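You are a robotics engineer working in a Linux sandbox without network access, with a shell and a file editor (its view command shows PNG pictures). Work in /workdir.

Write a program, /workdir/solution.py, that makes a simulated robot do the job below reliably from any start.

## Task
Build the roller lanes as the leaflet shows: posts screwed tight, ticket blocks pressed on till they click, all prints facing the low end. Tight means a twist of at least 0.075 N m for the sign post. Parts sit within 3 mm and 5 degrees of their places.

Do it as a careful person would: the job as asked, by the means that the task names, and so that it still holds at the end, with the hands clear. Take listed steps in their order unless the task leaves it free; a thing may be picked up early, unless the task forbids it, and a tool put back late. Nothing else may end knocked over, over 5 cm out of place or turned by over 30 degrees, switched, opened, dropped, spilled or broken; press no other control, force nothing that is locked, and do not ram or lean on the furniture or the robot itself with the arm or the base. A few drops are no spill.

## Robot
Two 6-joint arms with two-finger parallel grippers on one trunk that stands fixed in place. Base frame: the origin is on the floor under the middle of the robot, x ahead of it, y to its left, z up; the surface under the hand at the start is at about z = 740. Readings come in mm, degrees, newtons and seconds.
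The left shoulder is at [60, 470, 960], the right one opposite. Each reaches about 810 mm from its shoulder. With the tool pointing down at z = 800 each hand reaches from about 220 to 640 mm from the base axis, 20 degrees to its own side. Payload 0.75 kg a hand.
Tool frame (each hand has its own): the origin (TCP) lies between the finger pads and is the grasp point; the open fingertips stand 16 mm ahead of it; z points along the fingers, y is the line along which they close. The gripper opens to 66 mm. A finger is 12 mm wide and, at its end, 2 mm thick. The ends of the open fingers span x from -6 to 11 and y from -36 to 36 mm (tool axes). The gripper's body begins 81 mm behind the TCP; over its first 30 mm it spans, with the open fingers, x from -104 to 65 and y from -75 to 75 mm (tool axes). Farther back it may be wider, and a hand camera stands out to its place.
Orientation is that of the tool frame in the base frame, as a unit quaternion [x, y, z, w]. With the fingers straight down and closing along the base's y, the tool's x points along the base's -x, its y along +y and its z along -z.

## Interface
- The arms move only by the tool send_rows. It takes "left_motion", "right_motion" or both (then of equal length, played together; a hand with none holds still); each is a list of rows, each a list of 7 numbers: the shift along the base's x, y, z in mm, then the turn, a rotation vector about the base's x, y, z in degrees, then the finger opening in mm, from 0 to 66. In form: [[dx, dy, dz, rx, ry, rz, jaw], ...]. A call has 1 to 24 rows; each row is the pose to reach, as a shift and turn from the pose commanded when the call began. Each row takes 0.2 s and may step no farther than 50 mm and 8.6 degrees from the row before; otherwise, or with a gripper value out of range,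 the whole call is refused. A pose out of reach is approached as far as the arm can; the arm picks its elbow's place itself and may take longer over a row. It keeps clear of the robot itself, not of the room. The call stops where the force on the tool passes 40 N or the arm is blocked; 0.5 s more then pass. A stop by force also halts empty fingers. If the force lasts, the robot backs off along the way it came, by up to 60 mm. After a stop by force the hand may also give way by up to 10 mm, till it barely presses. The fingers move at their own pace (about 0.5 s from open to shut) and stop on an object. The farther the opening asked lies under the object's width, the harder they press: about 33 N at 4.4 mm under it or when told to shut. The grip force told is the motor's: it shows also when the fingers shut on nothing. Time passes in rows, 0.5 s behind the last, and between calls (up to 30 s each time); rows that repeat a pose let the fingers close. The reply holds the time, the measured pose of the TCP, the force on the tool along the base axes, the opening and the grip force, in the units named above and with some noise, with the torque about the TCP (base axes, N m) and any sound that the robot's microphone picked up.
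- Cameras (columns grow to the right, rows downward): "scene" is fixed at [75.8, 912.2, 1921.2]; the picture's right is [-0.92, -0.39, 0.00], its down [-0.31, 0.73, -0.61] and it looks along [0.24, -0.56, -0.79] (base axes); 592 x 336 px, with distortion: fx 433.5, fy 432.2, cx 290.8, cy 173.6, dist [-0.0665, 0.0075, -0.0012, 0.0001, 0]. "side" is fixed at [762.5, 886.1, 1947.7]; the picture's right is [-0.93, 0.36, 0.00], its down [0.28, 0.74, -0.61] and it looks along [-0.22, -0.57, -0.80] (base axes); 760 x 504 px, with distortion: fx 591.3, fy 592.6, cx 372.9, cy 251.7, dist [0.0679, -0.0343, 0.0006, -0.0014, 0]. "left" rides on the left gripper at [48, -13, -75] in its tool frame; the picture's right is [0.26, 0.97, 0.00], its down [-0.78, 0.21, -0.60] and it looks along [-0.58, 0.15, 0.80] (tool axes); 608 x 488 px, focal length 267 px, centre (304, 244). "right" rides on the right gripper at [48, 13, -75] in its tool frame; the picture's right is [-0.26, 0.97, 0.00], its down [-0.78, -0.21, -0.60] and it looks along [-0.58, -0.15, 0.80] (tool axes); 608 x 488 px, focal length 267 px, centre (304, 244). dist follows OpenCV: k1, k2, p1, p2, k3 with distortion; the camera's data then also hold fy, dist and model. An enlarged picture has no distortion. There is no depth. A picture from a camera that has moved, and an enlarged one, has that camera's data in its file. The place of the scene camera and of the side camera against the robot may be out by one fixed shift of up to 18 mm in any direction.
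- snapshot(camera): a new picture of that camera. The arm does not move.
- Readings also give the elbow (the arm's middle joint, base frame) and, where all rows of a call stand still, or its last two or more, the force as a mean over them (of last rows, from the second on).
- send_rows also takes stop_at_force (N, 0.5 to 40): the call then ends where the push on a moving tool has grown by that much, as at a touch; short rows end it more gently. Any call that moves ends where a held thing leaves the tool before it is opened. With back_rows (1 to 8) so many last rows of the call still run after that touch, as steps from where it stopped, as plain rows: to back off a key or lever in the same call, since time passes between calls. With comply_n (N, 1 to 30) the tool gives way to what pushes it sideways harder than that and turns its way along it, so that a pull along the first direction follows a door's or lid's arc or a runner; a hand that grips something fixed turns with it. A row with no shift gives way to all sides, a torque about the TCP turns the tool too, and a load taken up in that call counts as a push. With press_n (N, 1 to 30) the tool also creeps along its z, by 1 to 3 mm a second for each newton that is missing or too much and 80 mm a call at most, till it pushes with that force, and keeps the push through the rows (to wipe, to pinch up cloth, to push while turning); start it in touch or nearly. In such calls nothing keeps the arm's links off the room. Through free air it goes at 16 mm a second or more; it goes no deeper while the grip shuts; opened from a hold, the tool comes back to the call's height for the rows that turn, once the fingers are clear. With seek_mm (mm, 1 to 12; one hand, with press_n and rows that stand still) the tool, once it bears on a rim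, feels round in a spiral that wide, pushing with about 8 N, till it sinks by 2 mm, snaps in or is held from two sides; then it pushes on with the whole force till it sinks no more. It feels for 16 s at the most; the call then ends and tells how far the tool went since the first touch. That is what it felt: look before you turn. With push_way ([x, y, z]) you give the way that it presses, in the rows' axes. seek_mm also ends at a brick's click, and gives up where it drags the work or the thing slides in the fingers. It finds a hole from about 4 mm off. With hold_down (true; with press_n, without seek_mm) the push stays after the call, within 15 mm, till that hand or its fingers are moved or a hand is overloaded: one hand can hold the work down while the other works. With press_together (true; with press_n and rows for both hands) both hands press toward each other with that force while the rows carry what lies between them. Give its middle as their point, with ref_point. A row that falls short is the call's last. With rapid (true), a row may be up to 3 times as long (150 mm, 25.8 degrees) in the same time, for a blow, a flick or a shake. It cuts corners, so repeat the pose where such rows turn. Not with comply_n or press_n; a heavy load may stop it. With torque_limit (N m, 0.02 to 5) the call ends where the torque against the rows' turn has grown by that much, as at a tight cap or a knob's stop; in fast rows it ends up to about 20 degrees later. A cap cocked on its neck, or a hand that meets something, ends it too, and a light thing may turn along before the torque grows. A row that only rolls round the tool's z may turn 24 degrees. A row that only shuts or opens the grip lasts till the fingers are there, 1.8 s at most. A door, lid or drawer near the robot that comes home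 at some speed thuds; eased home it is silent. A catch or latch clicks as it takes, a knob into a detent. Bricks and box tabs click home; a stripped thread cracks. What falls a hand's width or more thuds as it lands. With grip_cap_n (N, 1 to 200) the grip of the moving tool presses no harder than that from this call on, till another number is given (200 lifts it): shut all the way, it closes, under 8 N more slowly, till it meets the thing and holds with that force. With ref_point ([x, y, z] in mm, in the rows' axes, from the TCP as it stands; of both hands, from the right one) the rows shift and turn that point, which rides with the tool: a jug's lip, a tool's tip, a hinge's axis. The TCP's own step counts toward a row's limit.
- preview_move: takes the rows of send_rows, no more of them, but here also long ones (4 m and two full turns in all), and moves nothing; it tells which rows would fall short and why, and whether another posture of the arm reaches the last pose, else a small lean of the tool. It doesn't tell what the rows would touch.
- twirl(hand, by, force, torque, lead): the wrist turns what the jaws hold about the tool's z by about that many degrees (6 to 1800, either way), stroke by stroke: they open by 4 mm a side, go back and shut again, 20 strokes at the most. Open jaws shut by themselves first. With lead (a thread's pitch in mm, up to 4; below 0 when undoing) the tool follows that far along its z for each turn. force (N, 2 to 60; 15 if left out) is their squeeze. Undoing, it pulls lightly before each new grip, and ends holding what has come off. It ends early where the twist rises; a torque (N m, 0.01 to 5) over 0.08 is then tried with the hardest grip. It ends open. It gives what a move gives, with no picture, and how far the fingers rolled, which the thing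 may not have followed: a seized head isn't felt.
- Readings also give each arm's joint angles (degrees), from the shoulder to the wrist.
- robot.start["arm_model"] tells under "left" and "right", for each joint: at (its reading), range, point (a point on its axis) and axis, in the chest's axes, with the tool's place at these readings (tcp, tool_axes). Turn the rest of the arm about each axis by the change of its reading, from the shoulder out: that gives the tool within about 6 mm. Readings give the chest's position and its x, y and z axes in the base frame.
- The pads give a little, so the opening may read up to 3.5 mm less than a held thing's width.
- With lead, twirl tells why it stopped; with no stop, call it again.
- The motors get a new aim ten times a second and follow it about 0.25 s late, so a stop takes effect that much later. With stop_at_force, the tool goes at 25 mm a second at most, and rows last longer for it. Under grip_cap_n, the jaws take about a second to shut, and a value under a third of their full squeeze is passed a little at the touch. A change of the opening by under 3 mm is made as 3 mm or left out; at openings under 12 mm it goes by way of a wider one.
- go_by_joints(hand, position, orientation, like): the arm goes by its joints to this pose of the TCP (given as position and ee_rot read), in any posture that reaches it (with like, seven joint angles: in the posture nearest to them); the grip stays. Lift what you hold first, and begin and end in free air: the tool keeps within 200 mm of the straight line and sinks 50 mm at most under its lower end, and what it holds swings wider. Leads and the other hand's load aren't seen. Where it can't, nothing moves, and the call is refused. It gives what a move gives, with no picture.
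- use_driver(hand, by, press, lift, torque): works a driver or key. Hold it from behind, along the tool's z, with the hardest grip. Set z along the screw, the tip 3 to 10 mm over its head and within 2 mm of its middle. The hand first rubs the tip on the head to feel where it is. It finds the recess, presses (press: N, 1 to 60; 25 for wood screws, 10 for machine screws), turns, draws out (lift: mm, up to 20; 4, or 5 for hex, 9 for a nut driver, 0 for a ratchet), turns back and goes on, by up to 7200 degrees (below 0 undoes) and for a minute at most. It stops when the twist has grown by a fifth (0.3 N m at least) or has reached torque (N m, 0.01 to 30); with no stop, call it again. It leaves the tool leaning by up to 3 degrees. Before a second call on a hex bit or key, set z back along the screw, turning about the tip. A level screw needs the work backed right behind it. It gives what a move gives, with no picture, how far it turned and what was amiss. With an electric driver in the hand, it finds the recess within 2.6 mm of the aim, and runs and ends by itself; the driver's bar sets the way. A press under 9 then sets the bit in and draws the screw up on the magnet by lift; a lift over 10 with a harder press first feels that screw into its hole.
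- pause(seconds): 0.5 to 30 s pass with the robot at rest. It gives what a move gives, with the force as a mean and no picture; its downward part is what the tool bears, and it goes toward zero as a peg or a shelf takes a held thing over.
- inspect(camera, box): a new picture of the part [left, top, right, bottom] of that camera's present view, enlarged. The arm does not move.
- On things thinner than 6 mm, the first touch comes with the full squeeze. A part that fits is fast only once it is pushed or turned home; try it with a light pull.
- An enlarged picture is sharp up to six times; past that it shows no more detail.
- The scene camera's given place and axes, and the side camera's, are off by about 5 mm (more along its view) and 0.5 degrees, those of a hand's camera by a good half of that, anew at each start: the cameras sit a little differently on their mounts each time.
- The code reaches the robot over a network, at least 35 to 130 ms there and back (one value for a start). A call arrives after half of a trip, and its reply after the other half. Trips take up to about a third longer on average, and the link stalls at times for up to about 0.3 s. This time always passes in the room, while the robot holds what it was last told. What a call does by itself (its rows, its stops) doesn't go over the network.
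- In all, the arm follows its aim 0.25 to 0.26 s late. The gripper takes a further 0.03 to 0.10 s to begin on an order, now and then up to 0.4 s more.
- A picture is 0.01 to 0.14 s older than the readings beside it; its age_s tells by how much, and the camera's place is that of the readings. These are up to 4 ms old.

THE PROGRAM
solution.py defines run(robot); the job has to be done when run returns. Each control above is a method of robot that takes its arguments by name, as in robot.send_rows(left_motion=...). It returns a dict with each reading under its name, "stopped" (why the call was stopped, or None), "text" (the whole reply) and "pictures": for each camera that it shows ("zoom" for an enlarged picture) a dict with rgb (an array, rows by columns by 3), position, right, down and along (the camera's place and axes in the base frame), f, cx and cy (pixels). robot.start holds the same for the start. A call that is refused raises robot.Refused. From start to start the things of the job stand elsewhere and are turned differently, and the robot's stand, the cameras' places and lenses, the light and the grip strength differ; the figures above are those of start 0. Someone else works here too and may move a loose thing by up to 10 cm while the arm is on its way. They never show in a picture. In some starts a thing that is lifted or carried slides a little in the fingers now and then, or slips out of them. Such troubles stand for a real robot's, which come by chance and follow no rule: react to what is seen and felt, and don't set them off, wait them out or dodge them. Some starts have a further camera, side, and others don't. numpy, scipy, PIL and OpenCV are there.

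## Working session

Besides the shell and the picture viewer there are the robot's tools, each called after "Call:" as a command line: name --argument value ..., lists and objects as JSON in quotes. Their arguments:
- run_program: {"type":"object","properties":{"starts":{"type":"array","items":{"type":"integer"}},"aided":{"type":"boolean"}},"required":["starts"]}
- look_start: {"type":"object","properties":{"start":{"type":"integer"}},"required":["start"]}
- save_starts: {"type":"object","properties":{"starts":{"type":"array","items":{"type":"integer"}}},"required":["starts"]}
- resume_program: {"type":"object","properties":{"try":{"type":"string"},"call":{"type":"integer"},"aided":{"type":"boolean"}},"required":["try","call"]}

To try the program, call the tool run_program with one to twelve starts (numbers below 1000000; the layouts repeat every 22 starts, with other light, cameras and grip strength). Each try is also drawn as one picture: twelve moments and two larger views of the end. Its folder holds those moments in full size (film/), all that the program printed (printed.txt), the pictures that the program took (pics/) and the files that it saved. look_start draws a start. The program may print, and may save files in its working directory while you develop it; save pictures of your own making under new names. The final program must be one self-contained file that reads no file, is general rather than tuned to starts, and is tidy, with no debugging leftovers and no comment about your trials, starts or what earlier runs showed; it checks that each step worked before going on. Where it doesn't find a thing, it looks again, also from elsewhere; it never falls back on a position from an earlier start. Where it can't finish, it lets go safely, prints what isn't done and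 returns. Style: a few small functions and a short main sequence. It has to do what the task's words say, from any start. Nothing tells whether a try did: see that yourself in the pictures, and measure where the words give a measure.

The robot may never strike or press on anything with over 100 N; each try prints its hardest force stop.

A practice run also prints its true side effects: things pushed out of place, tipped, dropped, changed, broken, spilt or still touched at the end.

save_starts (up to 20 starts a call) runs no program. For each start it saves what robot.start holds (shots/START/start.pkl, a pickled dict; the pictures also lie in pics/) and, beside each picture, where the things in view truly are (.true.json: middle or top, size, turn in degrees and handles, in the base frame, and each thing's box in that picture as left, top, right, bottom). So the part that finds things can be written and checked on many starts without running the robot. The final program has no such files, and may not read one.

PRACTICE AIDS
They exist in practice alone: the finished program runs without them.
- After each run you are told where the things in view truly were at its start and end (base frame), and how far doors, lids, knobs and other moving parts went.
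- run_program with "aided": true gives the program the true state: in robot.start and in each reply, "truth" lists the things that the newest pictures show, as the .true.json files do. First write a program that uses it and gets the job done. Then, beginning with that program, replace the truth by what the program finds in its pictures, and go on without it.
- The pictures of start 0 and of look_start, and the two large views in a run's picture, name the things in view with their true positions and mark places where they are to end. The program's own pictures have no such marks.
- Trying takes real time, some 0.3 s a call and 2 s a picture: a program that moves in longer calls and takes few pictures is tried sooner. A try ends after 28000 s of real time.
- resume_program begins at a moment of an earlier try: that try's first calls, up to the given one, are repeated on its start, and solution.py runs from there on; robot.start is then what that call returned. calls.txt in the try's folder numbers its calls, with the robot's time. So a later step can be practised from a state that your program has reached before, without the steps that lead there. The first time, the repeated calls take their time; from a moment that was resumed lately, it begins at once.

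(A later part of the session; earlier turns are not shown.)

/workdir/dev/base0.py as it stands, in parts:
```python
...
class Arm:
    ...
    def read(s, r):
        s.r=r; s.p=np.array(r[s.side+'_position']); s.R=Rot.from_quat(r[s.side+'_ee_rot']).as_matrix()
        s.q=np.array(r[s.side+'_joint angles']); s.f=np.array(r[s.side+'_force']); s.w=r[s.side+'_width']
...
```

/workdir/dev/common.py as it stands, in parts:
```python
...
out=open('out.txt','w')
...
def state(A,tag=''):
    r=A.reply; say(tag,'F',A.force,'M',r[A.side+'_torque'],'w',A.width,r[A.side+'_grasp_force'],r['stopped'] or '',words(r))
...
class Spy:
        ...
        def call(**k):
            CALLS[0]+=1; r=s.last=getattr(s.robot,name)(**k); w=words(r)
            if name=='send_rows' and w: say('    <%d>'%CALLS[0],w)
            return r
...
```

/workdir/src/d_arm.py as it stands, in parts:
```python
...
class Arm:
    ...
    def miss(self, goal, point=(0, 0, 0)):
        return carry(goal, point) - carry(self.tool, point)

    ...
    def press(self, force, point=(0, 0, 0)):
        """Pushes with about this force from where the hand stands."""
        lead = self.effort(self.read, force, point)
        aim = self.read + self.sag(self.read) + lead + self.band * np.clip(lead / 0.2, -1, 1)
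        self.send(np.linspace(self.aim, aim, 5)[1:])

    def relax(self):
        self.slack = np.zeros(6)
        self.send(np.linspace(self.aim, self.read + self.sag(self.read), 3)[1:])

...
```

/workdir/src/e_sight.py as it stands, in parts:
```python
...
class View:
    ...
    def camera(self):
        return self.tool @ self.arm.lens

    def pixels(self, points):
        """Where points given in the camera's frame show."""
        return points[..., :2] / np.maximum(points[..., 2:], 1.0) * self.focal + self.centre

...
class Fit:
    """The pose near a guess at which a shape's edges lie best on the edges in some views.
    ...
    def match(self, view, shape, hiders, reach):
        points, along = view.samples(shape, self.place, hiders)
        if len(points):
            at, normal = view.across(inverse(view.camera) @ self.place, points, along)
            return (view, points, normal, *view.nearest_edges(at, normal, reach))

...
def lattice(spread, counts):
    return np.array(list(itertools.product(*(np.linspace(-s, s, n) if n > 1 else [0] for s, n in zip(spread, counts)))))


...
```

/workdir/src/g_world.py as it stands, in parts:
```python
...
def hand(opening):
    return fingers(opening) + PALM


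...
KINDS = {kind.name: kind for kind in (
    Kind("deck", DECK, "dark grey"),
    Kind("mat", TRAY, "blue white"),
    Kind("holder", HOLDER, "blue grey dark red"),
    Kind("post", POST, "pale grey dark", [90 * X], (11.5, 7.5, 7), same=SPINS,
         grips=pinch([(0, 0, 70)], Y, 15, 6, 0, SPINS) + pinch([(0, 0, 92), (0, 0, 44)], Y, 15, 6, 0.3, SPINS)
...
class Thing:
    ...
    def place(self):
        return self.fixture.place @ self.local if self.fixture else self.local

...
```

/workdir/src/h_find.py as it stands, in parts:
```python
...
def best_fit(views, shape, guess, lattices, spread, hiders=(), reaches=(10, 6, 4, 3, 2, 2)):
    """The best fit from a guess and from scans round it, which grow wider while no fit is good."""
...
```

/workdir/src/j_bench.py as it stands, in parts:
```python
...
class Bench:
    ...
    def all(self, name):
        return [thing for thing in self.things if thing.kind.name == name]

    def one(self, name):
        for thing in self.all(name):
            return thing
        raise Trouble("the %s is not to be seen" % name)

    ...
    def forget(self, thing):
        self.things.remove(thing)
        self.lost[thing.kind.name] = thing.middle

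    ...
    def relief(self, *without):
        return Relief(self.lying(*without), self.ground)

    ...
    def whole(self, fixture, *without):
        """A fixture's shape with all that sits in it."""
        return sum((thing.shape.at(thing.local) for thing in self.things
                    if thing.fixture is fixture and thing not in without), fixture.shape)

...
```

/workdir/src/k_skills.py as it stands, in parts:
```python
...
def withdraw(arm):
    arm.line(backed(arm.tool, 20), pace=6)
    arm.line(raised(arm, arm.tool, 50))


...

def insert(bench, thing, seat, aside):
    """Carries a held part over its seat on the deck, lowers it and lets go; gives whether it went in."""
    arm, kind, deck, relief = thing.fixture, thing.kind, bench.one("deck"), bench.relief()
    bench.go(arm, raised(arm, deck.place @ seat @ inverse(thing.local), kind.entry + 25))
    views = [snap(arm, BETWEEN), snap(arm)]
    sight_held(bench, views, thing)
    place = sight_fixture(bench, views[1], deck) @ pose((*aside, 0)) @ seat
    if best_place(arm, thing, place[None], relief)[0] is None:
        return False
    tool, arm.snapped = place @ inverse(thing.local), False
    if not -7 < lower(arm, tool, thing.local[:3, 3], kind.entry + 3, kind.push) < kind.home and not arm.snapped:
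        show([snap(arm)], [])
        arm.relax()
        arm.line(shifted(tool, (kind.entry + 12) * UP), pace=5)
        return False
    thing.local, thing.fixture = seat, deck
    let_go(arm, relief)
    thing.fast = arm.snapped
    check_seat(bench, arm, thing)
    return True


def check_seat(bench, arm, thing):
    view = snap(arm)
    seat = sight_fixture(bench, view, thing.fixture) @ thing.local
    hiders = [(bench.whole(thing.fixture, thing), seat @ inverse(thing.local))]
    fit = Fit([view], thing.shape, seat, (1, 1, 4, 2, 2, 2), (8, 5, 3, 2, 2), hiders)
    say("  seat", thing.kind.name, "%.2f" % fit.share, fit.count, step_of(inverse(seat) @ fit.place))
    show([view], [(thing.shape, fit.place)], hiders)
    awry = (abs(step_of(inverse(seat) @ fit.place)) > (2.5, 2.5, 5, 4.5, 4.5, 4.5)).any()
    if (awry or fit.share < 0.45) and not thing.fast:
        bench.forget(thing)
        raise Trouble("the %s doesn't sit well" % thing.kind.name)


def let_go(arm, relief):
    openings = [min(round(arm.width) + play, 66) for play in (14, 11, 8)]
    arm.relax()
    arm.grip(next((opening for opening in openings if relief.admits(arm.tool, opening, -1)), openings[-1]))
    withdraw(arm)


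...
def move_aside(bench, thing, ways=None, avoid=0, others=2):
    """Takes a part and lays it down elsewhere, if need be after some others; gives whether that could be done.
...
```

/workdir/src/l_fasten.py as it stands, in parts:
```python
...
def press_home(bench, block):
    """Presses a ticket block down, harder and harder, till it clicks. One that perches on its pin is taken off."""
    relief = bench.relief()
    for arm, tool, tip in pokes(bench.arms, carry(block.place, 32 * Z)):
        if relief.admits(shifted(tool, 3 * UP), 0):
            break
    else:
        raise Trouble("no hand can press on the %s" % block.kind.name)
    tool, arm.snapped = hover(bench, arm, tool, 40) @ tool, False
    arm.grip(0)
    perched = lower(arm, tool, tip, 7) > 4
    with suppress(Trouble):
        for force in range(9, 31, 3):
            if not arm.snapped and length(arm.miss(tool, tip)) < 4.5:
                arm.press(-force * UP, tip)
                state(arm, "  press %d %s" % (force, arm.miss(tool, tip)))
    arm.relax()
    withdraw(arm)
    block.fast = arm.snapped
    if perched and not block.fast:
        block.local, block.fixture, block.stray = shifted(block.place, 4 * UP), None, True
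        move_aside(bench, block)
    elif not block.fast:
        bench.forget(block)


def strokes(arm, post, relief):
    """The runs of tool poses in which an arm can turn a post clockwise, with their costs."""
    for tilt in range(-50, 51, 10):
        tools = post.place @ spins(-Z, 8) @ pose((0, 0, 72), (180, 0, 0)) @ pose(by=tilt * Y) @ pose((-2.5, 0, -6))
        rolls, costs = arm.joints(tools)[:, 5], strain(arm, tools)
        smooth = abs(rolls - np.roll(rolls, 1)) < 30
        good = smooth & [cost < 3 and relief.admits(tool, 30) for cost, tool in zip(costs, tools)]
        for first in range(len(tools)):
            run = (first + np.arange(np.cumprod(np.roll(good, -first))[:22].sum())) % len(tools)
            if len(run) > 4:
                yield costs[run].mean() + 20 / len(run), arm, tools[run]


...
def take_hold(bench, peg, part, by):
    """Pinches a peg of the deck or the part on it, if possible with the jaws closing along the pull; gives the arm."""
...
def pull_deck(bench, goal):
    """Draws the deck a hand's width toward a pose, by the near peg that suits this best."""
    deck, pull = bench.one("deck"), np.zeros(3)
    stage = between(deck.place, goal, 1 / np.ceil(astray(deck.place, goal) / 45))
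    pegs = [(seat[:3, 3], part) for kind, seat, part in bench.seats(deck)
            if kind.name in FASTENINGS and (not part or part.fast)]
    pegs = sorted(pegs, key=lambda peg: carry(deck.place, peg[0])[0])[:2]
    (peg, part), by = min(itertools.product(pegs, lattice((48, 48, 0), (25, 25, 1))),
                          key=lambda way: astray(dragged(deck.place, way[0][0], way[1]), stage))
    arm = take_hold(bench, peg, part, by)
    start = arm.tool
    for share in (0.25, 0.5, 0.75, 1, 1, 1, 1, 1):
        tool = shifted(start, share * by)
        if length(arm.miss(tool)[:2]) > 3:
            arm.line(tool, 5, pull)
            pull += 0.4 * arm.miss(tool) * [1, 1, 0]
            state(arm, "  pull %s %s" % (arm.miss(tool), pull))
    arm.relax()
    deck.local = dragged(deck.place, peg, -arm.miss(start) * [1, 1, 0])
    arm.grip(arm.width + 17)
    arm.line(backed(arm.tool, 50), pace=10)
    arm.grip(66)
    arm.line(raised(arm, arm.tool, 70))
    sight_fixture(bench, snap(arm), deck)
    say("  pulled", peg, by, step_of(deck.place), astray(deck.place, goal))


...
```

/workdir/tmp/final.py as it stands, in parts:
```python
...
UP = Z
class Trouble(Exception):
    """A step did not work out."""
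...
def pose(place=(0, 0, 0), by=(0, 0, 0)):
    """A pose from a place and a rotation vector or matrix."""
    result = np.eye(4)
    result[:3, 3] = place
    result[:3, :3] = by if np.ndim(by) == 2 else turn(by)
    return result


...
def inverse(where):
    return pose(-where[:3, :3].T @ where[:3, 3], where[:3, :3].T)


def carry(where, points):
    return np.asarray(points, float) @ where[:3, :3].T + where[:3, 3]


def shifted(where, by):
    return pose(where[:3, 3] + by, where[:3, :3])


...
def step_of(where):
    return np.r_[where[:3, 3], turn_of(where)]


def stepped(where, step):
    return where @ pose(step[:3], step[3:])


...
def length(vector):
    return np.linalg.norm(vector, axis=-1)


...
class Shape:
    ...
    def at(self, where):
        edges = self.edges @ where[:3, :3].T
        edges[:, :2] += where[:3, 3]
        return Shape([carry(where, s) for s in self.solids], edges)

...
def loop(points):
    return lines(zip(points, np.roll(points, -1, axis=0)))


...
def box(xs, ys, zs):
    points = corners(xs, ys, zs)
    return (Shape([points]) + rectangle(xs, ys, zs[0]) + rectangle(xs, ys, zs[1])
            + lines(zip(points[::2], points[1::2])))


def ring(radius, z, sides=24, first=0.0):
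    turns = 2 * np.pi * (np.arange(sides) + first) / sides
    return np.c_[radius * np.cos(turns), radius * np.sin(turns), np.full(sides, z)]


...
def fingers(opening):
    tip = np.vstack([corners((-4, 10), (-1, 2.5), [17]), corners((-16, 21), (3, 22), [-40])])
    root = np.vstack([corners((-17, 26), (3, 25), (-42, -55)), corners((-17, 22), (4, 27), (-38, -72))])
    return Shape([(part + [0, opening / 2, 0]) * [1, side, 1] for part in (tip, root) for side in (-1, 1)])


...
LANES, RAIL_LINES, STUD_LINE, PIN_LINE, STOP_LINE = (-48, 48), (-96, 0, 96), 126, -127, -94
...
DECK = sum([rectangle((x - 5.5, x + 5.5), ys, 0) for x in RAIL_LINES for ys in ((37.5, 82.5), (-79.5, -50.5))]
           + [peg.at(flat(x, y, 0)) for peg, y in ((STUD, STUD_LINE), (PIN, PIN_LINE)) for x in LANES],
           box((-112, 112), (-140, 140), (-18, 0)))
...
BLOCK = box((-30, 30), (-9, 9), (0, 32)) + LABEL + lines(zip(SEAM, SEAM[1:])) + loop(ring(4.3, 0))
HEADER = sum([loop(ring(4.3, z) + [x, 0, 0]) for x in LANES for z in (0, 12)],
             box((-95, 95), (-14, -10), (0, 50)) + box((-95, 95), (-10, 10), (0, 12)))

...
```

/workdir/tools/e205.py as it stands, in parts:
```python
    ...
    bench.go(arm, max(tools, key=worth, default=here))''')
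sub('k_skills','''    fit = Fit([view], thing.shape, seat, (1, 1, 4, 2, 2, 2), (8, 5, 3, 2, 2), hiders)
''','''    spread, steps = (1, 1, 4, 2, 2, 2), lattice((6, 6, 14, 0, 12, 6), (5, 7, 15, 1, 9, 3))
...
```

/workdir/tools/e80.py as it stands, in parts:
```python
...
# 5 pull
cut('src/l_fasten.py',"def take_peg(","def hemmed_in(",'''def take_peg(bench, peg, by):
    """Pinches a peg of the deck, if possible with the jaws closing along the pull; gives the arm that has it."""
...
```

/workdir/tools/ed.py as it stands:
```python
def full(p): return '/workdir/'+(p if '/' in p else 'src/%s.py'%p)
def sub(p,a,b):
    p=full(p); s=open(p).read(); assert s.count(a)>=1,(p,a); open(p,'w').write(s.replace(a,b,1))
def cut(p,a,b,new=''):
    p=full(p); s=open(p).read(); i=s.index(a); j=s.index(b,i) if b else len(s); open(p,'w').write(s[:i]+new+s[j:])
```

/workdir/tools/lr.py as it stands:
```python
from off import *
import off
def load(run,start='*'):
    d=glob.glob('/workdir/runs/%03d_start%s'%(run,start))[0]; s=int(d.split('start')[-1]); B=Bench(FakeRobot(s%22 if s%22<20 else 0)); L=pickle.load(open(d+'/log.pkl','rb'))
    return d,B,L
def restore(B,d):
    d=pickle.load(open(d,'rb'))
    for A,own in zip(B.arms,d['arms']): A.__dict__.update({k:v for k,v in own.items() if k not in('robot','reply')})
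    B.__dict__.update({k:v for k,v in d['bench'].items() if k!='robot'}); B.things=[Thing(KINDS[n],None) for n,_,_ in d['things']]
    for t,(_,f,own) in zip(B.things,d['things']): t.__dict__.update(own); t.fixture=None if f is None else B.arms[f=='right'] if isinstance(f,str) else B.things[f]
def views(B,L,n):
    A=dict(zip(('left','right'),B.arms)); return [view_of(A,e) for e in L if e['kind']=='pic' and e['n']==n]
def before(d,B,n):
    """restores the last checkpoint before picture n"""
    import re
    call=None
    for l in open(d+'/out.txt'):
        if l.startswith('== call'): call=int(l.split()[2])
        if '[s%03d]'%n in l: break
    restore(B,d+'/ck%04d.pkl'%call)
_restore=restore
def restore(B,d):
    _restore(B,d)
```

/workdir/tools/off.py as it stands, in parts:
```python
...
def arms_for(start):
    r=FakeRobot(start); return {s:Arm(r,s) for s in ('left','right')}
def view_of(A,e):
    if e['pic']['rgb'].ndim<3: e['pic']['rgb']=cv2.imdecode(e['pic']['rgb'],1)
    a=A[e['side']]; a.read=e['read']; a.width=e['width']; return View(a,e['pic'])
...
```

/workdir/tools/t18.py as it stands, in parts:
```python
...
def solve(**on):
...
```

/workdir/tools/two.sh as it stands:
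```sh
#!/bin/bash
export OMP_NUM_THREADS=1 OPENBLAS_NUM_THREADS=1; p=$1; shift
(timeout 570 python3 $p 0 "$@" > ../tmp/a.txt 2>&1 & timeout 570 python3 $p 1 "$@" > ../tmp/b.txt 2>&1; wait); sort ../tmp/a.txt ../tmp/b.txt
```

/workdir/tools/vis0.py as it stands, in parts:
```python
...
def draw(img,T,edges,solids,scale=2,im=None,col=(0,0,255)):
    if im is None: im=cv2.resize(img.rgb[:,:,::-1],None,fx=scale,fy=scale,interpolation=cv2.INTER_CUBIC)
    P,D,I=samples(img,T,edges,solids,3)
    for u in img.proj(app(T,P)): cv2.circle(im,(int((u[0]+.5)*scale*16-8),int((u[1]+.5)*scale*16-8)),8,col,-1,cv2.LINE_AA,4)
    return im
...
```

View /workdir/tmp/m.jpg

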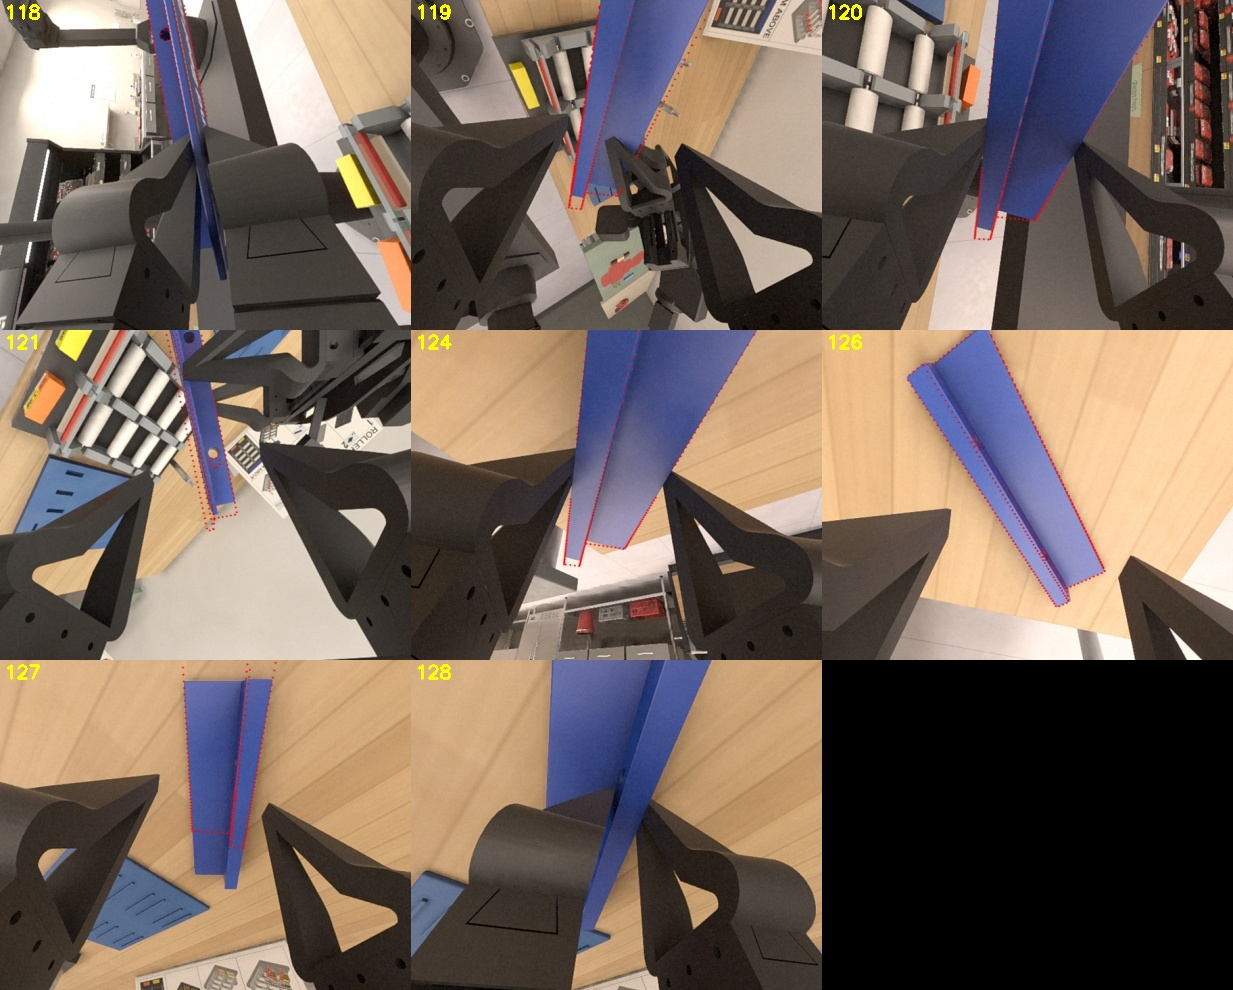

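```bash
cd /workdir/tools; cat > t99.py <<'E'
from lr import *
d,B,L=load(41,74); before(d,B,119)
for e in L:
    if e['kind']=='truth': print(e['n'],[(t['centre'],t['yaw'],t['tilt'],t.get('size')) for t in e['truth'] if 'header' in t['name']])
for a in B.arms: print(a.offsets,a.mount_error)
for n in (118,119,120,121,124,126,127):
    for v in views(B,L,n): print(n,v.arm.side,v.read)
E
python3 t99.py; sed -n 1,12p ../runs/041_start74/out.txt | cut -c1-250; cat ../src/f_calib.py
```

```text
1 [([710.0, -266.0, 765.0], -22.0, 0, [190.0, 24.0, 50.0])]
12 [([710.0, -266.0, 765.0], -22.0, 0, [190.0, 24.0, 50.0])]
12 [([710.0, -266.0, 765.0], -22.0, 0, [190.0, 24.0, 50.0])]
12 [([710.0, -266.0, 765.0], -22.0, 0, [190.0, 24.0, 50.0])]
104 [([710.0, -266.0, 765.0], -22.0, 0, [190.0, 24.0, 50.0])]
105 [([710.0, -266.0, 765.0], -22.0, 0, [190.0, 24.0, 50.0])]
105 [([710.0, -266.0, 765.0], -22.0, 0, [190.0, 24.0, 50.0])]
124 [([322.0, 5.0, 980.0], -55.0, 54, [190.0, 24.0, 50.0])]
126 [([430.0, 573.0, 752.0], -45.0, 90, [190.0, 24.0, 50.0])]
126 [([430.0, 573.0, 752.0], -45.0, 90, [190.0, 24.0, 50.0])]
130 [([474.0, 505.0, 752.0], -60.0, 90, [190.0, 24.0, 50.0])]
131 [([473.0, 505.0, 752.0], -60.0, 90, [190.0, 24.0, 50.0])]
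131 [([473.0, 505.0, 752.0], -60.0, 90, [190.0, 24.0, 50.0])]
[ 0.05  0.01 -0.15 -1.12 -1.14 -0.3 ] [-3.08 -0.1  -3.84  0.1  -0.35 -0.23]
[-0.31 -0.16 -0.05  1.64 -2.02  0.32] [ 0.87  1.15 -7.01  0.2   0.11  0.07]
118 right [ 38.53  30.    87.29  76.19  76.78 126.1 ]
119 left [ 70.27  15.4   77.82 -25.81  70.52 -31.99]
120 left [ 41.66  27.07  82.82  59.58  71.22 120.3 ]
121 right [ 70.42   8.57  88.18 -31.2   59.39 106.9 ]
124 left [-12.9   28.23 104.05  -5.49  57.33 125.31]
126 left [-13.12  13.23 106.41   1.58  61.88  77.1 ]
127 left [-10.44  25.5  104.85   1.49  51.36 -70.78]
  flip 3773 4217 [0.82 0.87 0.84 0.77 0.84 0.8  0.78 0.79 0.86 0.84 0.61 0.89 0.77 0.75 0.84 0.87 0.75 0.55 0.85 0.84]
  calibrated [1.65 1.62 0.99 0.79 1.12 0.93 0.68 1.03 1.58 1.79 2.28 1.84 1.48 1.47 1.57 0.92 1.69 1.61 1.65]
  flip 4308 3854 [0.94 0.95 0.96 0.88 0.93 0.88 0.87 0.92 0.91 0.88 0.95 0.93 0.89 0.88 0.92 0.97 0.87 0.98 0.92 0.95]
  calibrated [1.62 1.6  0.97 0.86 1.16 0.99 0.75 1.01 1.64 1.9  2.27 1.92 1.55 1.59 1.75 0.83 1.7  1.83 1.5  1.44]
  locate deck [1.13]
  locate mat [1.08]
  locate holder [1.03]
  locate yellow block [1.07]
  locate orange block [1.13]
  locate header [1.]
  locate roller [1.11 1.08 1.04 1.02 1.02 1.02 1.05 0.98]
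  CENSUS 16 []


# ---------------------------------------------------------------- calibration

def calibrate(arms, sights, deck):
    """Sets the joint offsets and camera mounts that agree with all sights of the deck, and gives the deck's pose.

    A sight is a view, the deck's pose in its camera and the weights of that pose.
    """
    usual = np.tile(np.r_[np.full(6, 3.0), np.full(3, 3.0), np.full(3, 0.3)], len(arms))

    def adopt(values):
        for arm, own in zip(arms, values[3:].reshape(-1, 12)):
            arm.offsets, arm.mount_error = own[:6], own[6:]
        return flat(*values[:2], DECK_TOP, values[2])

    def misfit(values):
        where = adopt(values)
        misses = [weights @ step_of(inverse(view.camera @ seen) @ where) for view, seen, weights in sights]
        return np.concatenate([m / (1 + m @ m / 60) ** 0.25 for m in misses] + [values[3:] / usual])

    first = np.concatenate([deck[:2, 3], [yaw_of(deck)], *(np.r_[arm.offsets, arm.mount_error] for arm in arms)])
    values = least_squares(misfit, first, method="lm", xtol=1e-5, ftol=1e-5).x
    say("  calibrated", length(misfit(values)[:6 * len(sights)].reshape(-1, 6)))
    return adopt(values)


def sight_of(view, fit):
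    scatter = np.linalg.inv(fit.knowledge) + np.diag(np.repeat([0.25, 0.05], 3) ** 2)
    return view, inverse(view.camera) @ fit.place, np.linalg.cholesky(np.linalg.inv(scatter)).T
```

```bash
cd /workdir/tools; cat > t97.py <<'E'
from lr import *
C=pickle.load(open('/workdir/tmp/handovers.pkl','rb')); A=arms_for(0); ims=[]
for c in C:
    if (c['name'],c['n']) not in (('040_start74',137),): continue
    a=A[c['pic']['side']]; a.__dict__.update(c['arm']); v=view_of(A,c['pic']); kind=KINDS[c['kind']]; hid=[(hand(round(c['gw'])),c['gtool'])]
    print('local in giver',step_of(inverse(c['prior'])@c['gtool']),'camera in header',carry(inverse(c['prior']),v.camera[:3,3]))
    F=[Fit([v],kind.shape,stepped(c['prior'],s+[0,10,-2,0,-1,0]),(5,5,5,3,3,3),(8,5,3,2,2),hid) for s in lattice((24,4,0,4,0,0),(13,3,1,3,1,1))]
    F.sort(key=lambda f:-f.share)
    for f in F[:6]: print(f.share,f.count,step_of(inverse(c['prior'])@f.place))
    for P,G in ((c['prior'],c['gtool']),(F[0].place,F[0].place@inverse(c['prior'])@c['gtool'])):
        im=draw(v,[(kind.shape,P)],3,hiders=hid,gamma=0.6)
        for s in fingers(round(c['gw'])).solids[:2]: cv2.polylines(im,[cv2.convexHull((3*v.pixels(carry(inverse(v.camera)@G,s))).astype(np.int32))],True,(0,255,0))
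        ims.append(im[300:1100,650:1300])
cv2.imwrite('/workdir/tmp/m.jpg',np.hstack(ims))
E
python3 t97.py
```

```text
local in giver [-38.83 -12.18  27.32 168.51   0.03  63.17] camera in header [ 69.15 114.61   9.66]
0.8347826086956521 288 [-0.66 15.21 -2.94  6.51 -1.02  0.6 ]
0.8333333333333334 280 [16.61 11.   -2.83  8.04 -1.03  0.1 ]
0.8231884057971014 284 [-1.84 15.23 -2.97  6.48 -1.02  0.55]
0.8228346456692913 209 [20.67 14.3  -1.33 -1.11 -1.02  0.06]
0.8214285714285714 207 [19.73 14.11 -1.35 -1.14 -1.03  0.33]
0.8167330677290837 205 [20.03 14.34 -1.34 -1.13 -1.04  0.34]
```

View /workdir/tmp/m.jpg

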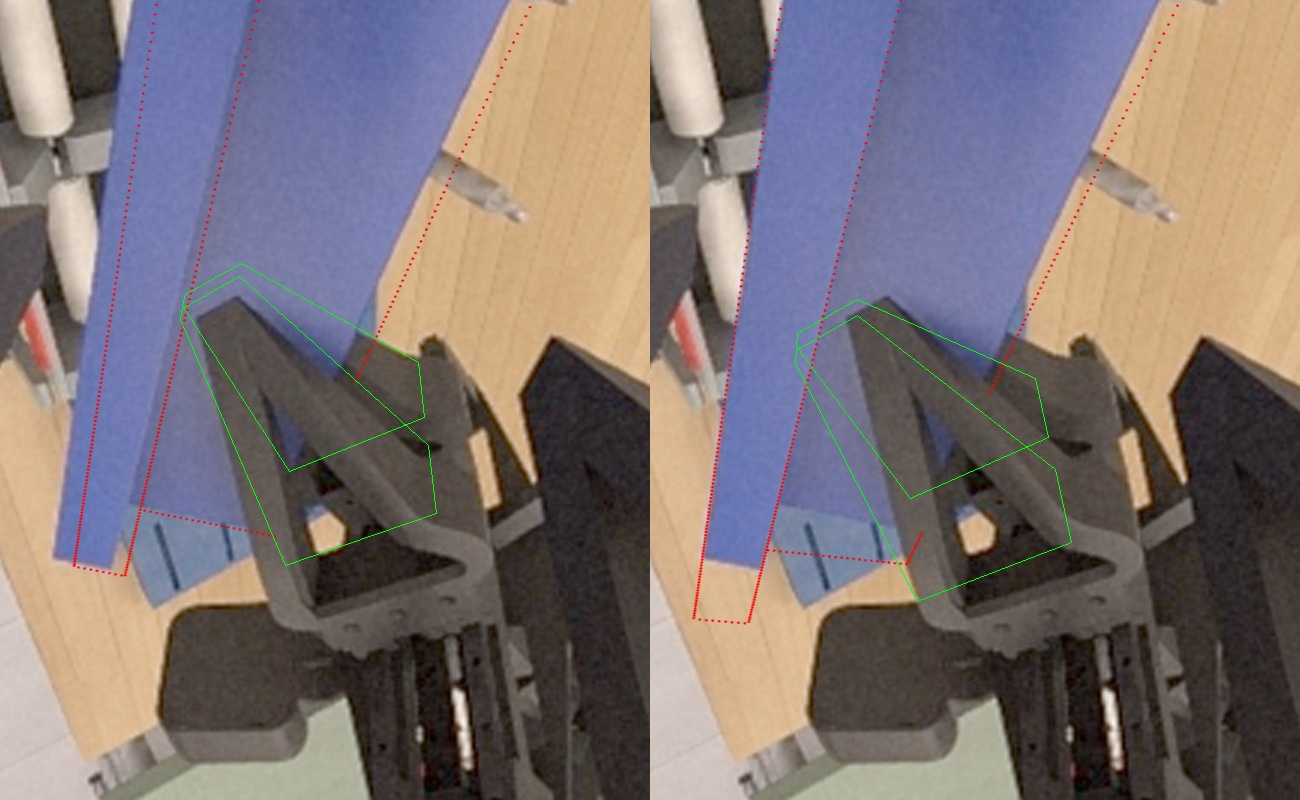

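```bash
cd /workdir/tools; cat > t97.py <<'E'
from lr import *
C=pickle.load(open('/workdir/tmp/handovers.pkl','rb')); A=arms_for(0); ims=[]; R=[]
def H(h,r=4.3): return sum([loop(ring(r, z) + [x, 0, 0]) for x in LANES for z in (0, h)], box((-95, 95), (-14, -10), (0, 50)) + box((-95, 95), (-10, 10), (0, h)))
S=[H(h) for h in (12,13,14,15,16)]
for c in C:
    if c['kind']!='header': continue
    a=A[c['pic']['side']]; a.__dict__.update(c['arm']); v=view_of(A,c['pic']); kind=KINDS[c['kind']]; hid=[(hand(round(c['gw'])),c['gtool'])]
    F=[best_fit([v],s,c['prior'],[lattice((5,5,5,0,0,0),(9,9,9,1,1,1))],(2.5,2.5,2.5,1.5,1.5,1.5),hid,(8,5,3,2,2)) for s in S]
    R.append([f.share for f in F]); print(c['name'],np.array(R[-1]),np.array([length(step_of(inverse(c['prior'])@f.place)[:3]) for f in F]).round(1))
print(np.mean(R,0))
E
python3 t97.py | tail -22
```

```text
036_start44 [0.72 0.77 0.77 0.76 0.73] [2.7 2.2 2.5 2.7 3.4]
036_start50 [0.77 0.77 0.77 0.77 0.77] [2.2 2.2 4.3 5.  3.7]
036_start52 [0.99 0.99 0.99 0.99 0.99] [2.8 2.8 2.8 2.8 2.8]
036_start52 [0.92 0.94 0.94 0.96 0.91] [0.7 1.7 2.7 2.1 4.2]
036_start54 [0.75 0.8  0.86 0.89 0.83] [1.4 3.3 3.  3.6 4.4]
037_start60 [0.73 0.85 0.85 0.79 0.73] [2.  1.8 3.  4.6 6.3]
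037_start78 [0.76 0.76 0.78 0.77 0.77] [2.2 2.4 4.  4.3 4.9]
039_start66 [0.77 0.78 0.79 0.8  0.79] [3.  4.  3.8 4.4 4.7]
039_start70 [0.69 0.79 0.78 0.75 0.72] [4.3 4.7 3.1 5.1 5.7]
040_start74 [0.46 0.74 0.96 0.79 0.8 ] [1.8 7.1 3.9 4.5 7.8]
040_start76 [0.77 0.81 0.82 0.84 0.84] [4.6 3.5 4.5 5.2 5. ]
[0.76 0.82 0.85 0.83 0.81]
```

```bash
cd /workdir/tools; python3 - <<'E'
from ed import *
sub('c_parts','for z in (0, 12)]','for z in (0, 14)]'); sub('c_parts','(-10, 10), (0, 12)))','(-10, 10), (0, 14)))')
sub('l_fasten','''    arm = take_hold(bench, peg, part, by)
''','''    if length(by) < 8:
        return
    arm = take_hold(bench, peg, part, by)
''')
E
cat > t100.py <<'E'
"""final pose of the blocks against the deck, from all later pictures"""
from lr import *
import re
for arg in sys.argv[1:]:
    run,start=arg.split(':'); d,B,L=load(int(run),start); restore(B,sorted(glob.glob(d+'/ck*.pkl'))[-1]); deck=B.one('deck'); whole=B.whole(deck)
    txt=open(d+'/out.txt').read(); at=[m.end() for m in re.finditer(r'== call.*orange block',txt)]
    if not at: continue
    first=int(re.search(r'\[s(\d+)\]',txt[at[-1]:])[1]); A=dict(zip(('left','right'),B.arms)); out=[]
    V=[view_of(A,e) for e in L if e['kind']=='pic' and e['n']>=first]
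    base=sum((t.shape.at(t.local) for t in B.things if t.fixture is deck and t.kind.name in('rail','post','roller')),DECK)
    D=[(v,Fit([v],base,deck.place,(2,2,2,.6,.6,.8))) for v in V]; D=[(v,f) for v,f in D if f.share>.55 and f.count>150]
    for b in B.all('yellow block')+B.all('orange block'):
        K=np.zeros((6,6)); p=np.zeros(6); n=0
        for v,f in D:
            seat=f.place@b.local; g=Fit([v],b.shape,seat,(.3,.3,1,.5,.5,6),(5,3,2,2),[(base,f.place)])
            if g.share>.7 and g.count>20: K+=g.knowledge; p+=g.knowledge@step_of(inverse(seat)@g.place); n+=1
        if n: s=np.linalg.solve(K,p); out.append('%s n%d z%.1f yaw %.1f+-%.1f'%(b.kind.name[0],n,s[2],s[5],np.linalg.inv(K)[5,5]**.5))
    print(arg,out,flush=True)
E
./two.sh t100.py $(for r in 039 040 041; do ls -d ../runs/${r}_start* | sed -E 's/.*runs\/0([0-9]+)_start/\1:/'; done)
```

```text
    ^^^^^^^^^
    ^^^^^^^^^
    run,start=arg.split(':'); d,B,L=load(int(run),start); restore(B,sorted(glob.glob(d+'/ck*.pkl'))[-1]); deck=B.one('deck'); whole=B.whole(deck)
    run,start=arg.split(':'); d,B,L=load(int(run),start); restore(B,sorted(glob.glob(d+'/ck*.pkl'))[-1]); deck=B.one('deck'); whole=B.whole(deck)
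  File "/workdir/tools/t100.py", line 5, in <module>
  File "/workdir/tools/t100.py", line 5, in <module>
Traceback (most recent call last):
Traceback (most recent call last):
ValueError: not enough values to unpack (expected 2, got 1)
ValueError: not enough values to unpack (expected 2, got 1)
```

```bash
cd /workdir/tools; ./two.sh t100.py $(for r in 39 40 41; do ls -d ../runs/0${r}_start* | sed -E "s/.*_start/$r:/"; done) 2>&1 | tail -30; cat two.sh
```

```text
    ^^^^^^^^^
    ^^^^^^^^^
    run,start=arg.split(':'); d,B,L=load(int(run),start); restore(B,sorted(glob.glob(d+'/ck*.pkl'))[-1]); deck=B.one('deck'); whole=B.whole(deck)
    run,start=arg.split(':'); d,B,L=load(int(run),start); restore(B,sorted(glob.glob(d+'/ck*.pkl'))[-1]); deck=B.one('deck'); whole=B.whole(deck)
  File "/workdir/tools/t100.py", line 5, in <module>
  File "/workdir/tools/t100.py", line 5, in <module>
Traceback (most recent call last):
Traceback (most recent call last):
ValueError: not enough values to unpack (expected 2, got 1)
ValueError: not enough values to unpack (expected 2, got 1)
#!/bin/bash
export OMP_NUM_THREADS=1 OPENBLAS_NUM_THREADS=1; p=$1; shift
(timeout 570 python3 $p 0 "$@" > ../tmp/a.txt 2>&1 & timeout 570 python3 $p 1 "$@" > ../tmp/b.txt 2>&1; wait); sort ../tmp/a.txt ../tmp/b.txt
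```

```bash
cd /workdir/tools; sed -i 's/for arg in sys.argv\[1:\]:/for arg in sys.argv[2+int(sys.argv[1])::2]:/' t100.py; ./two.sh t100.py $(for r in 39 40 41; do ls -d ../runs/0${r}_start* | sed -E "s/.*_start/$r:/"; done) 2>&1 | tail -30
```

```text
39:115 ['y n1 z-0.9 yaw 0.3+-0.6', 'o n2 z-1.6 yaw -0.5+-0.3']
39:66 ['y n2 z-0.9 yaw 0.5+-0.3', 'o n4 z-0.4 yaw 0.8+-0.3']
39:67 ['y n2 z-0.2 yaw 0.4+-0.2', 'o n2 z-0.6 yaw -0.8+-0.4']
39:68 ['o n1 z-0.4 yaw 1.1+-0.4']
39:70 ['y n1 z-1.0 yaw 0.4+-0.5', 'o n1 z-0.7 yaw -0.6+-0.5']
39:73 ['y n16 z0.2 yaw 0.3+-0.1', 'o n16 z0.5 yaw -0.6+-0.1']
40:69 ['y n2 z-0.4 yaw 1.1+-0.2', 'o n2 z-0.3 yaw 0.3+-0.3']
40:71 ['y n4 z-0.7 yaw 0.1+-0.2', 'o n7 z-1.0 yaw -2.9+-0.2']
40:73 ['y n2 z-1.5 yaw 0.1+-0.5', 'o n2 z-0.1 yaw 0.9+-0.4']
40:74 ['y n1 z-1.7 yaw 0.0+-0.3', 'o n8 z-0.5 yaw -0.6+-0.2']
40:75 ['y n6 z-0.8 yaw 0.3+-0.3', 'o n6 z-0.9 yaw -0.8+-0.2']
40:76 ['y n1 z-0.8 yaw -0.3+-1.6', 'o n2 z-0.8 yaw 0.4+-0.5']
41:72 ['y n2 z-0.4 yaw 0.7+-0.3', 'o n3 z-0.6 yaw -0.1+-0.3']
41:74 ['y n7 z-0.6 yaw -0.6+-0.3', 'o n3 z0.3 yaw -4.5+-0.5']
41:77 ['y n2 z-0.8 yaw -3.5+-0.3', 'o n2 z-1.0 yaw 0.1+-0.6']
41:79 ['y n1 z-1.3 yaw 0.1+-1.3']
41:80 ['y n2 z-1.5 yaw -0.7+-0.5', 'o n1 z-0.4 yaw 0.1+-0.4']
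41:81 ['y n2 z-1.3 yaw -0.1+-0.7', 'o n1 z-0.6 yaw 0.1+-0.4']
41:82 ['y n5 z-1.0 yaw 0.6+-0.2']
41:93 ['y n3 z0.0 yaw 0.3+-0.1', 'o n1 z-1.1 yaw 3.3+-0.3']
```

```bash
cd /workdir/runs; for a in 040_start71:orange 041_start74:orange 041_start77:yellow 041_start93:orange; do f=${a%:*}/out.txt; n=$(grep -n "  seat ${a#*:}" $f | head -1 | cut -d: -f1); echo "== $a"; sed -n "$((n-32)),$((n+14))p" $f | grep "hand over\|plan\|insert\|held\|over\|lowered\|seat\|press\|snap\|\[s" | tr -s ' ' | cut -c1-150 | awk '/^ \[s/{printf "%s",$0;next}{printf "\n%s",$0}'; echo; done
```

```text
== 040_start71:orange

hand over inf 5.876052774716729 [330. 15. 985. 96.06 -80.6 11.33] [-26.28 -7.67 16. 52.38 90.73 90.73]
 held orange block 0.95 126 [-1.31 0.19 0.27 0.69 1.24 -0.32] [s116] [s117]
hand over inf 3.436399047034237 [ 330. -15. 985. -0. -123.42 -77.66] [ 7.17 0. 35.41 -0. -150. -0. ]
 held orange block 1.00 43 [-0.05 -0.04 0.55 -0.11 -0.38 0.15] [s118] [s119]
insert left 1.8
 held orange block 0.87 204 [-3.72 0.13 5.53 1.16 3.76 -0.33] [s120] [s121] [s122]
 over [-0.46 0.06 0.16] [ 0.1 0.14 -0.01]
 lowered [-0.74 1.32 -0.36] F [ 4.2 -1.8 13.8] M [-0.02, -0.01, 0.01] w 16.8 32.9  [s123]
 seat orange block 0.74 90 [ 0. 0.36 0.07 1.5 -0.04 -2.13] [s124] [s125]
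 over [-0.77 1.11 -0.59] [ 0.21 -0.14 0.02]
 lowered [-1.79 0.46 -1.44] F [-1.5 2.4 7. ] M [0.15, 0.19, 0.01] w 0.0 26.0 
 press 9 [-1.94 0.11 -1.03] F [ 3.9 -3.7 15.5] M [-0.19, -0.32, 0.0] w 0.0 25.5 
 <1041> heard: snap
 press 12 [-1.72 -0.17 0.07] F [-2.3 1.9 22.5] M [-0.32, -0.4, 0.04] w 0.0 25.2 heard: snap
== 041_start74:orange
 [s094]
plan orange block [669.41 329.59 749.44] 4.0 left [0 0] [ 24.11 9.48 16. -20.53 -116.4 116.4 ] [s095]
hand over inf 1.1190706607114393 [ 330. 15. 985. -0. -139.76 63.01] [ -6.5 0. 32. 0. 180. 0. ]
 held orange block 0.84 108 [ 0.06 1.23 0.94 0.98 1.1 -0.82] [s096] [s097]
insert right 0.2
 held orange block 0.72 162 [ 0.74 -0.43 -0.77 0.38 -0.04 -0.02] [s098] [s099]
 over [ 0. 0.15 -0.31] [0.35 0.26 0.07]
 lowered [-1.42 0.63 0.52] F [-0.2 -1. 12.5] M [0.25, 0.14, -0.04] w 16.8 32.4  [s100]
 seat orange block 0.92 59 [ 0.59 0.75 0.2 -0.45 0.23 -4.61] [s101]
TROUBLE the orange block doesn't sit well [('build', 2164), ('install', 1873), ('insert', 1715), ('check_seat', 1729)] [s102] [s103]
== 041_start77:yellow
 [s087] [s088]
plan yellow block [604.25 342.03 746.69] 4.2 left [0 0] [ 20.5 15. 16. -0. 127.28 -127.28] [s089]
hand over inf 1.2126782218434635 [ 330. 15. 985. 23.46 -133.07 53.88] [-15.5 0. 32. 0. 180. 0. ]
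 held yellow block 0.94 107 [ 0.61 0.45 0.72 -0.07 -0.13 -1.18] [s090] [s091]
insert right 0.3
 held yellow block 0.87 152 [ 0.22 -0.15 -0.09 -0.87 -0.55 -0.43] [s092] [s093]
 over [ 0.27 -0.04 0.24] [0.06 0.03 0.17]
 lowered [-0.01 -1.65 0.3 ] F [ 0.1 0.8 13.8] M [-0.15, -0.01, -0.02] w 16.8 32.8  [s094]
 seat yellow block 0.95 104 [ 0.06 1.15 1.97 -0.24 -0.2 -3.66] [s095] [s096]
 over [-0.37 0.14 0.23] [ 0.34 0.1 -0.16]
 lowered [-0.26 -1.06 0.13] F [1.9 2.1 8.7] M [-0.27, 0.15, 0.03] w 0.0 25.8 
 press 9 [-0.33 -1.37 0.49] F [-4. -6.8 17.4] M [0.24, -0.11, 0.01] w 0.0 25.9 
 <845> heard: snap
 press 12 [-0.07 -0.81 1.01] F [-1.8 -3.5 27.8] M [-0.11, -0.18, -0.08] w 0.0 25.9 heard: snap
== 041_start93:orange
 [s099]
hand over inf 5.06437962639616 [330. 15. 985. 121.03 69.88 -63.01] [ 22.52 0. 16.94 0. -50. 0. ]
 held orange block 1.00 100 [ 0.49 0.01 -0.33 0.47 -0.55 0.98] [s100] [s101]
hand over inf 2.584753249982986 [330. -15. 985. -83.04 -69.68 -13.68] [ -11.83 0. 29.68 -0. -150. -0. ]
 held orange block 0.96 22 [ 1.14 0.05 -1.86 0.06 2. -0.07] [s102] [s103]
insert left 1.8
 held orange block 0.97 91 [ 0.53 -0.06 1.07 0.11 -3.02 -0.01] [s104] [s105]
 over [0.6 0.42 0.82] [0.22 0.13 0. ]
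 lowered [0.54 0.6 1.88] F [ 8.6 -4.2 14. ] M [0.17, 0.08, -0.11] w 16.8 33.1  [s106]
 seat orange block 0.76 98 [ 0.28 0.38 -0.41 1.08 0.53 3.76] [s107] [s108]
 over [-0.31 0.04 -0.19] [-0.13 -0.08 -0.13]
 lowered [-0.82 0.85 0.43] F [ 3.4 -2.2 5.1] M [0.16, 0.2, 0.03] w 0.0 26.0 
 press 9 [-0.97 1.18 0.91] F [-1.7 0.3 16.9] M [-0.16, -0.31, 0.02] w 0.0 25.5 
 <974> heard: snap
 press 12 [-0.63 0.54 1.89] F [-9.6 7.5 19.4] M [-0.28, -0.3, 0.02] w 0.0 25.9 heard: snap
```

```bash
cd /workdir/runs; for f in 03[3-9]_start*/out.txt 04*_start*/out.txt; do grep -B2 "sit well" $f | grep "  seat" | sed "s|^|${f%/*}|"; done | tr -s ' '; grep -h "  seat" 03[6-9]_start*/out.txt 04*_start*/out.txt | wc -l; python3 - <<'E'
import glob,re,numpy as np
Y=[]
for f in glob.glob('/workdir/runs/0[34]*_start*/out.txt'):
    if int(f.split('/')[-2][:3])<36: continue
    L=open(f).read().split('\n')
    for i,l in enumerate(L):
        if re.match('  seat .* block',l): Y.append((any('snap' in x for x in L[i-9:i]),float(l.split()[3]),float(l.split('[')[1].strip(']').split()[5])))
Y=np.array(Y); np.set_printoptions(precision=1,suppress=True,linewidth=200)
for c in (1,0): print(c,np.sort(Y[Y[:,0]==c,2]))
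E
```

```text
033_start23 seat roller 0.83 70 [-1.23 1.26 5.92 -0.24 1.56 -0.92] [0.19 0.16 0.65 1.98 1.55 0.41]
037_start63 seat stop 0.80 116 [-0.34 0.49 5.33 0.29 -0.75 0.38] [0.8 0.32 1.16 0.35 0.8 0.14]
039_start93 seat post 0.10 7 [ 0.02 -0.18 0.16 0.3 -0.7 -0. ] [0.88 0.72 3.46 0.64 0.8 2. ]
041_start74 seat orange block 0.92 59 [ 0.59 0.75 0.2 -0.45 0.23 -4.61]
728Traceback (most recent call last):
  File "<stdin>", line 7, in <module>
ValueError: could not convert string to float: '0.41]'
```

```bash
cd /workdir/tools; python3 - <<'E'
from ed import *
sub('k_skills','''def insert(bench, thing, seat, aside):''','''def press_till_click(arm, tool, point, most):
    """Presses down harder and harder till there is a click, as long as the hand keeps near its pose."""
    with suppress(Trouble):
        for force in range(9, most + 1, 3):
            if not arm.snapped and length(arm.miss(tool, point)) < 4.5:
                arm.press(-force * UP, point)
                state(arm, "  press %d %s" % (force, arm.miss(tool, point)))


def insert(bench, thing, seat, aside):''')
sub('k_skills','''    thing.local, thing.fixture = seat, deck
''','''    if kind.shape is BLOCK:
        press_till_click(arm, tool, thing.local[:3, 3], 18)
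    thing.local, thing.fixture = seat, deck
''')
cut('k_skills','''    awry = (abs(''','''def let_go''','''    off = abs(step_of(inverse(seat) @ fit.place))
    if fit.share > 0.7 and off[5] > 4 and not thing.fast:
        take_off(bench, thing, fit.place)
    if (fit.share < 0.45 or (off > (2.5, 2.5, 5, 4.5, 4.5, 4.5)).any()) and not thing.fast:
        bench.forget(thing)
        raise Trouble("the %s doesn't sit well" % thing.kind.name)


def take_off(bench, thing, place):
    """Takes a part off the deck that has gone on badly, for a fresh start."""
    thing.local, thing.fixture, thing.stray = place, None, True
    move_aside(bench, thing)
    raise Trouble("the %s went on badly" % thing.kind.name)


''')
cut('l_fasten','''    """Presses a ticket block''','''    relief = bench.relief()''','''    """Presses a ticket block on with the finger tips."""
''')
cut('l_fasten','''    with suppress(Trouble):
        for force''','''def strokes''','''    press_till_click(arm, tool, tip, 30)
    arm.relax()
    withdraw(arm)
    block.fast = arm.snapped
    if perched and not block.fast:
        take_off(bench, block, shifted(block.place, 4 * UP))
    if not block.fast:
        bench.forget(block)


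''')
E
cd ..; sed -n 305,316p runs/041_start80/out.txt | cut -c1-150; sed -n 192,197p runs/041_start81/out.txt | cut -c1-150;  sed -n 14,21p runs/041_start93/out.txt | cut -c1-190; sed -n 300,311p runs/041_start93/out.txt | cut -c1-150; sed -n 62,72p runs/041_start82/out.txt | cut -c1-150; grep -A3 TROUBLE runs/041_start8[01]/out.txt | grep CENSUS
```

```text
    [s059]
  seat roller 0.95 59 [ 1.45 -0.54  3.43 -0.26  0.84  0.14]
    [s060]
  AUDIT deck [-4.14 -2.36  0.    0.    0.    0.87] [('roller', [47.0, 84.0, 34.0], 0.0, 4), ('roller', [47.0, 37.0, 29.0], 0.0, 34), ('roller', [-46.0
== call 634 clock 1171.4 real 1040 roller
plan roller [404.21 209.37 757.3 ] 0.6 left [0 0] [  2.5   0.    9.5   0.  180.    0. ]
  part roller 0.83 86 [ 0.17 -0.8   1.43 -0.14  0.09 -0.05]
    [s061]
  at grip [1.39 1.24 0.84]
  at grip again [ 2.13 -0.12  3.52]
  shut F [-2.5  0.7  0.2] M [-0.22, -0.18, -0.01] w 22.7 29.4  
TROUBLE the fingers missed the roller [('build', 2164), ('install', 1871), ('pick', 1642), ('close_on', 1624)]
  AUDIT deck [3.52 0.17 0.   0.   0.   0.32] [('side rail', [95.0, -0.0, 23.0], 0.0, 0), ('side rail', [-1.0, 0.0, 23.0], 0.0, 0), ('side rail', [-96.
== call 416 clock 818.1 real 731 rail
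plan roller [656.78 338.03 750.25] 2.1 left [0 0] [ -5.6    0.     8.07 177.27   0.    31.26]
  part roller 0.08 8 [-6.63 -0.28  0.09 -0.01  0.02  3.8 ]
    [s036]
TROUBLE the roller is not where it was [('build', 2164), ('install', 1871), ('pick', 1637), ('sight_part', 1524)]
spot inf 3.702722848519357 [507.44  -2.73 761.     0.     0.    88.1 ] [419.44   9.27 761.     0.     0.    88.1 ]
plan roller [321.08 -97.05 750.65] 0.4 right [0 0] [ -2.5   0.    9.5 180.    0.    0. ]
  part roller 0.12 13 [ 0.62 -6.75 -0.06 -0.    0.09 -2.78]
    [s001]
TROUBLE the roller is not where it was [('build', 2157), ('make_room', 2096), ('move_aside', 1811), ('pick', 1637), ('sight_part', 1524)]
    [s002]
    [s003]
  CENSUS 16 ['roller 320,-175,751 (deck -178,181,-10) yaw 85 tilt 157 off 77']
== call 611 clock 1120.7 real 963 roller
plan roller [324.58 351.34 750.83] 1.0 left [0 0] [ -4.11   0.     8.92 179.32   0.    15.69]
  part roller 0.89 87 [-0.32 -0.08  0.87 -0.01  0.15 -0.66]
    [s061]
  at grip [ 0.17  0.14 -0.36]
  shut F [ 1.7 -1.6  5. ] M [0.12, 0.18, 0.07] w 20.4 32.9  
  lifted F [ 0.9 -2.2 -7. ] M [-0.18, -0.19, -0.07] w 20.4 33.4  
    <622> stopped in row 5 (left hand): the held thing left the tool; the commanded pose is now the measured one
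TROUBLE the left arm was stopped: stopped in row 5 (left hand): the held thing left the tool; the commanded pose is now the measured one [('build', 21
    [s062]
    [s063]
  CENSUS 16 ['roller 316,351,751 (deck 338,110,-10) yaw -113 tilt 8 off 54']
    stage -3.0 [-0.1  -0.16 -4.34] [-3.9  0.   9.3]
  lowered [-0.1  -0.16 -1.34] F [-3.9  0.   9.3] M [-0.15, 0.29, -0.02] w 20.5 31.7  
  fixture deck 2 0.90 256 [ 0.32 -1.04  0.34  0.17  0.17  0.07]
    [s009]
  at grip [ 0.18 -1.56  0.18]
  at grip again [-0.73  1.42 -0.61]
  shut F [-7.3  9.1  1.9] M [-0.17, -0.13, 0.09] w 7.5 32.2  
  pull [-6.1  -1.11  0.14] [-2.44 -0.44  0.  ] F [ 13.8 -12.   -6.7] M [-0.02, 0.07, 0.0] w 7.5 32.2  
  pull [-9.54 -2.54  0.21] [-6.26 -1.46  0.  ] F [ 17.8 -11.   -6.4] M [-0.03, -0.16, 0.06] w 7.5 31.8  
    <194> stopped in row 6 (left hand): the held thing left the tool; the commanded pose is now the measured one
TROUBLE the left arm was stopped: stopped in row 6 (left hand): the held thing left the tool; the commanded pose is now the measured one [('build', 21
runs/041_start80/out.txt-  CENSUS 16 ['roller 398,213,757 (deck -207,-94,-4) yaw -90 tilt 3 off 120']
runs/041_start81/out.txt-  CENSUS 16 ['roller 713,403,751 (deck -494,266,-10) yaw -88 tilt 160 off 85']
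```

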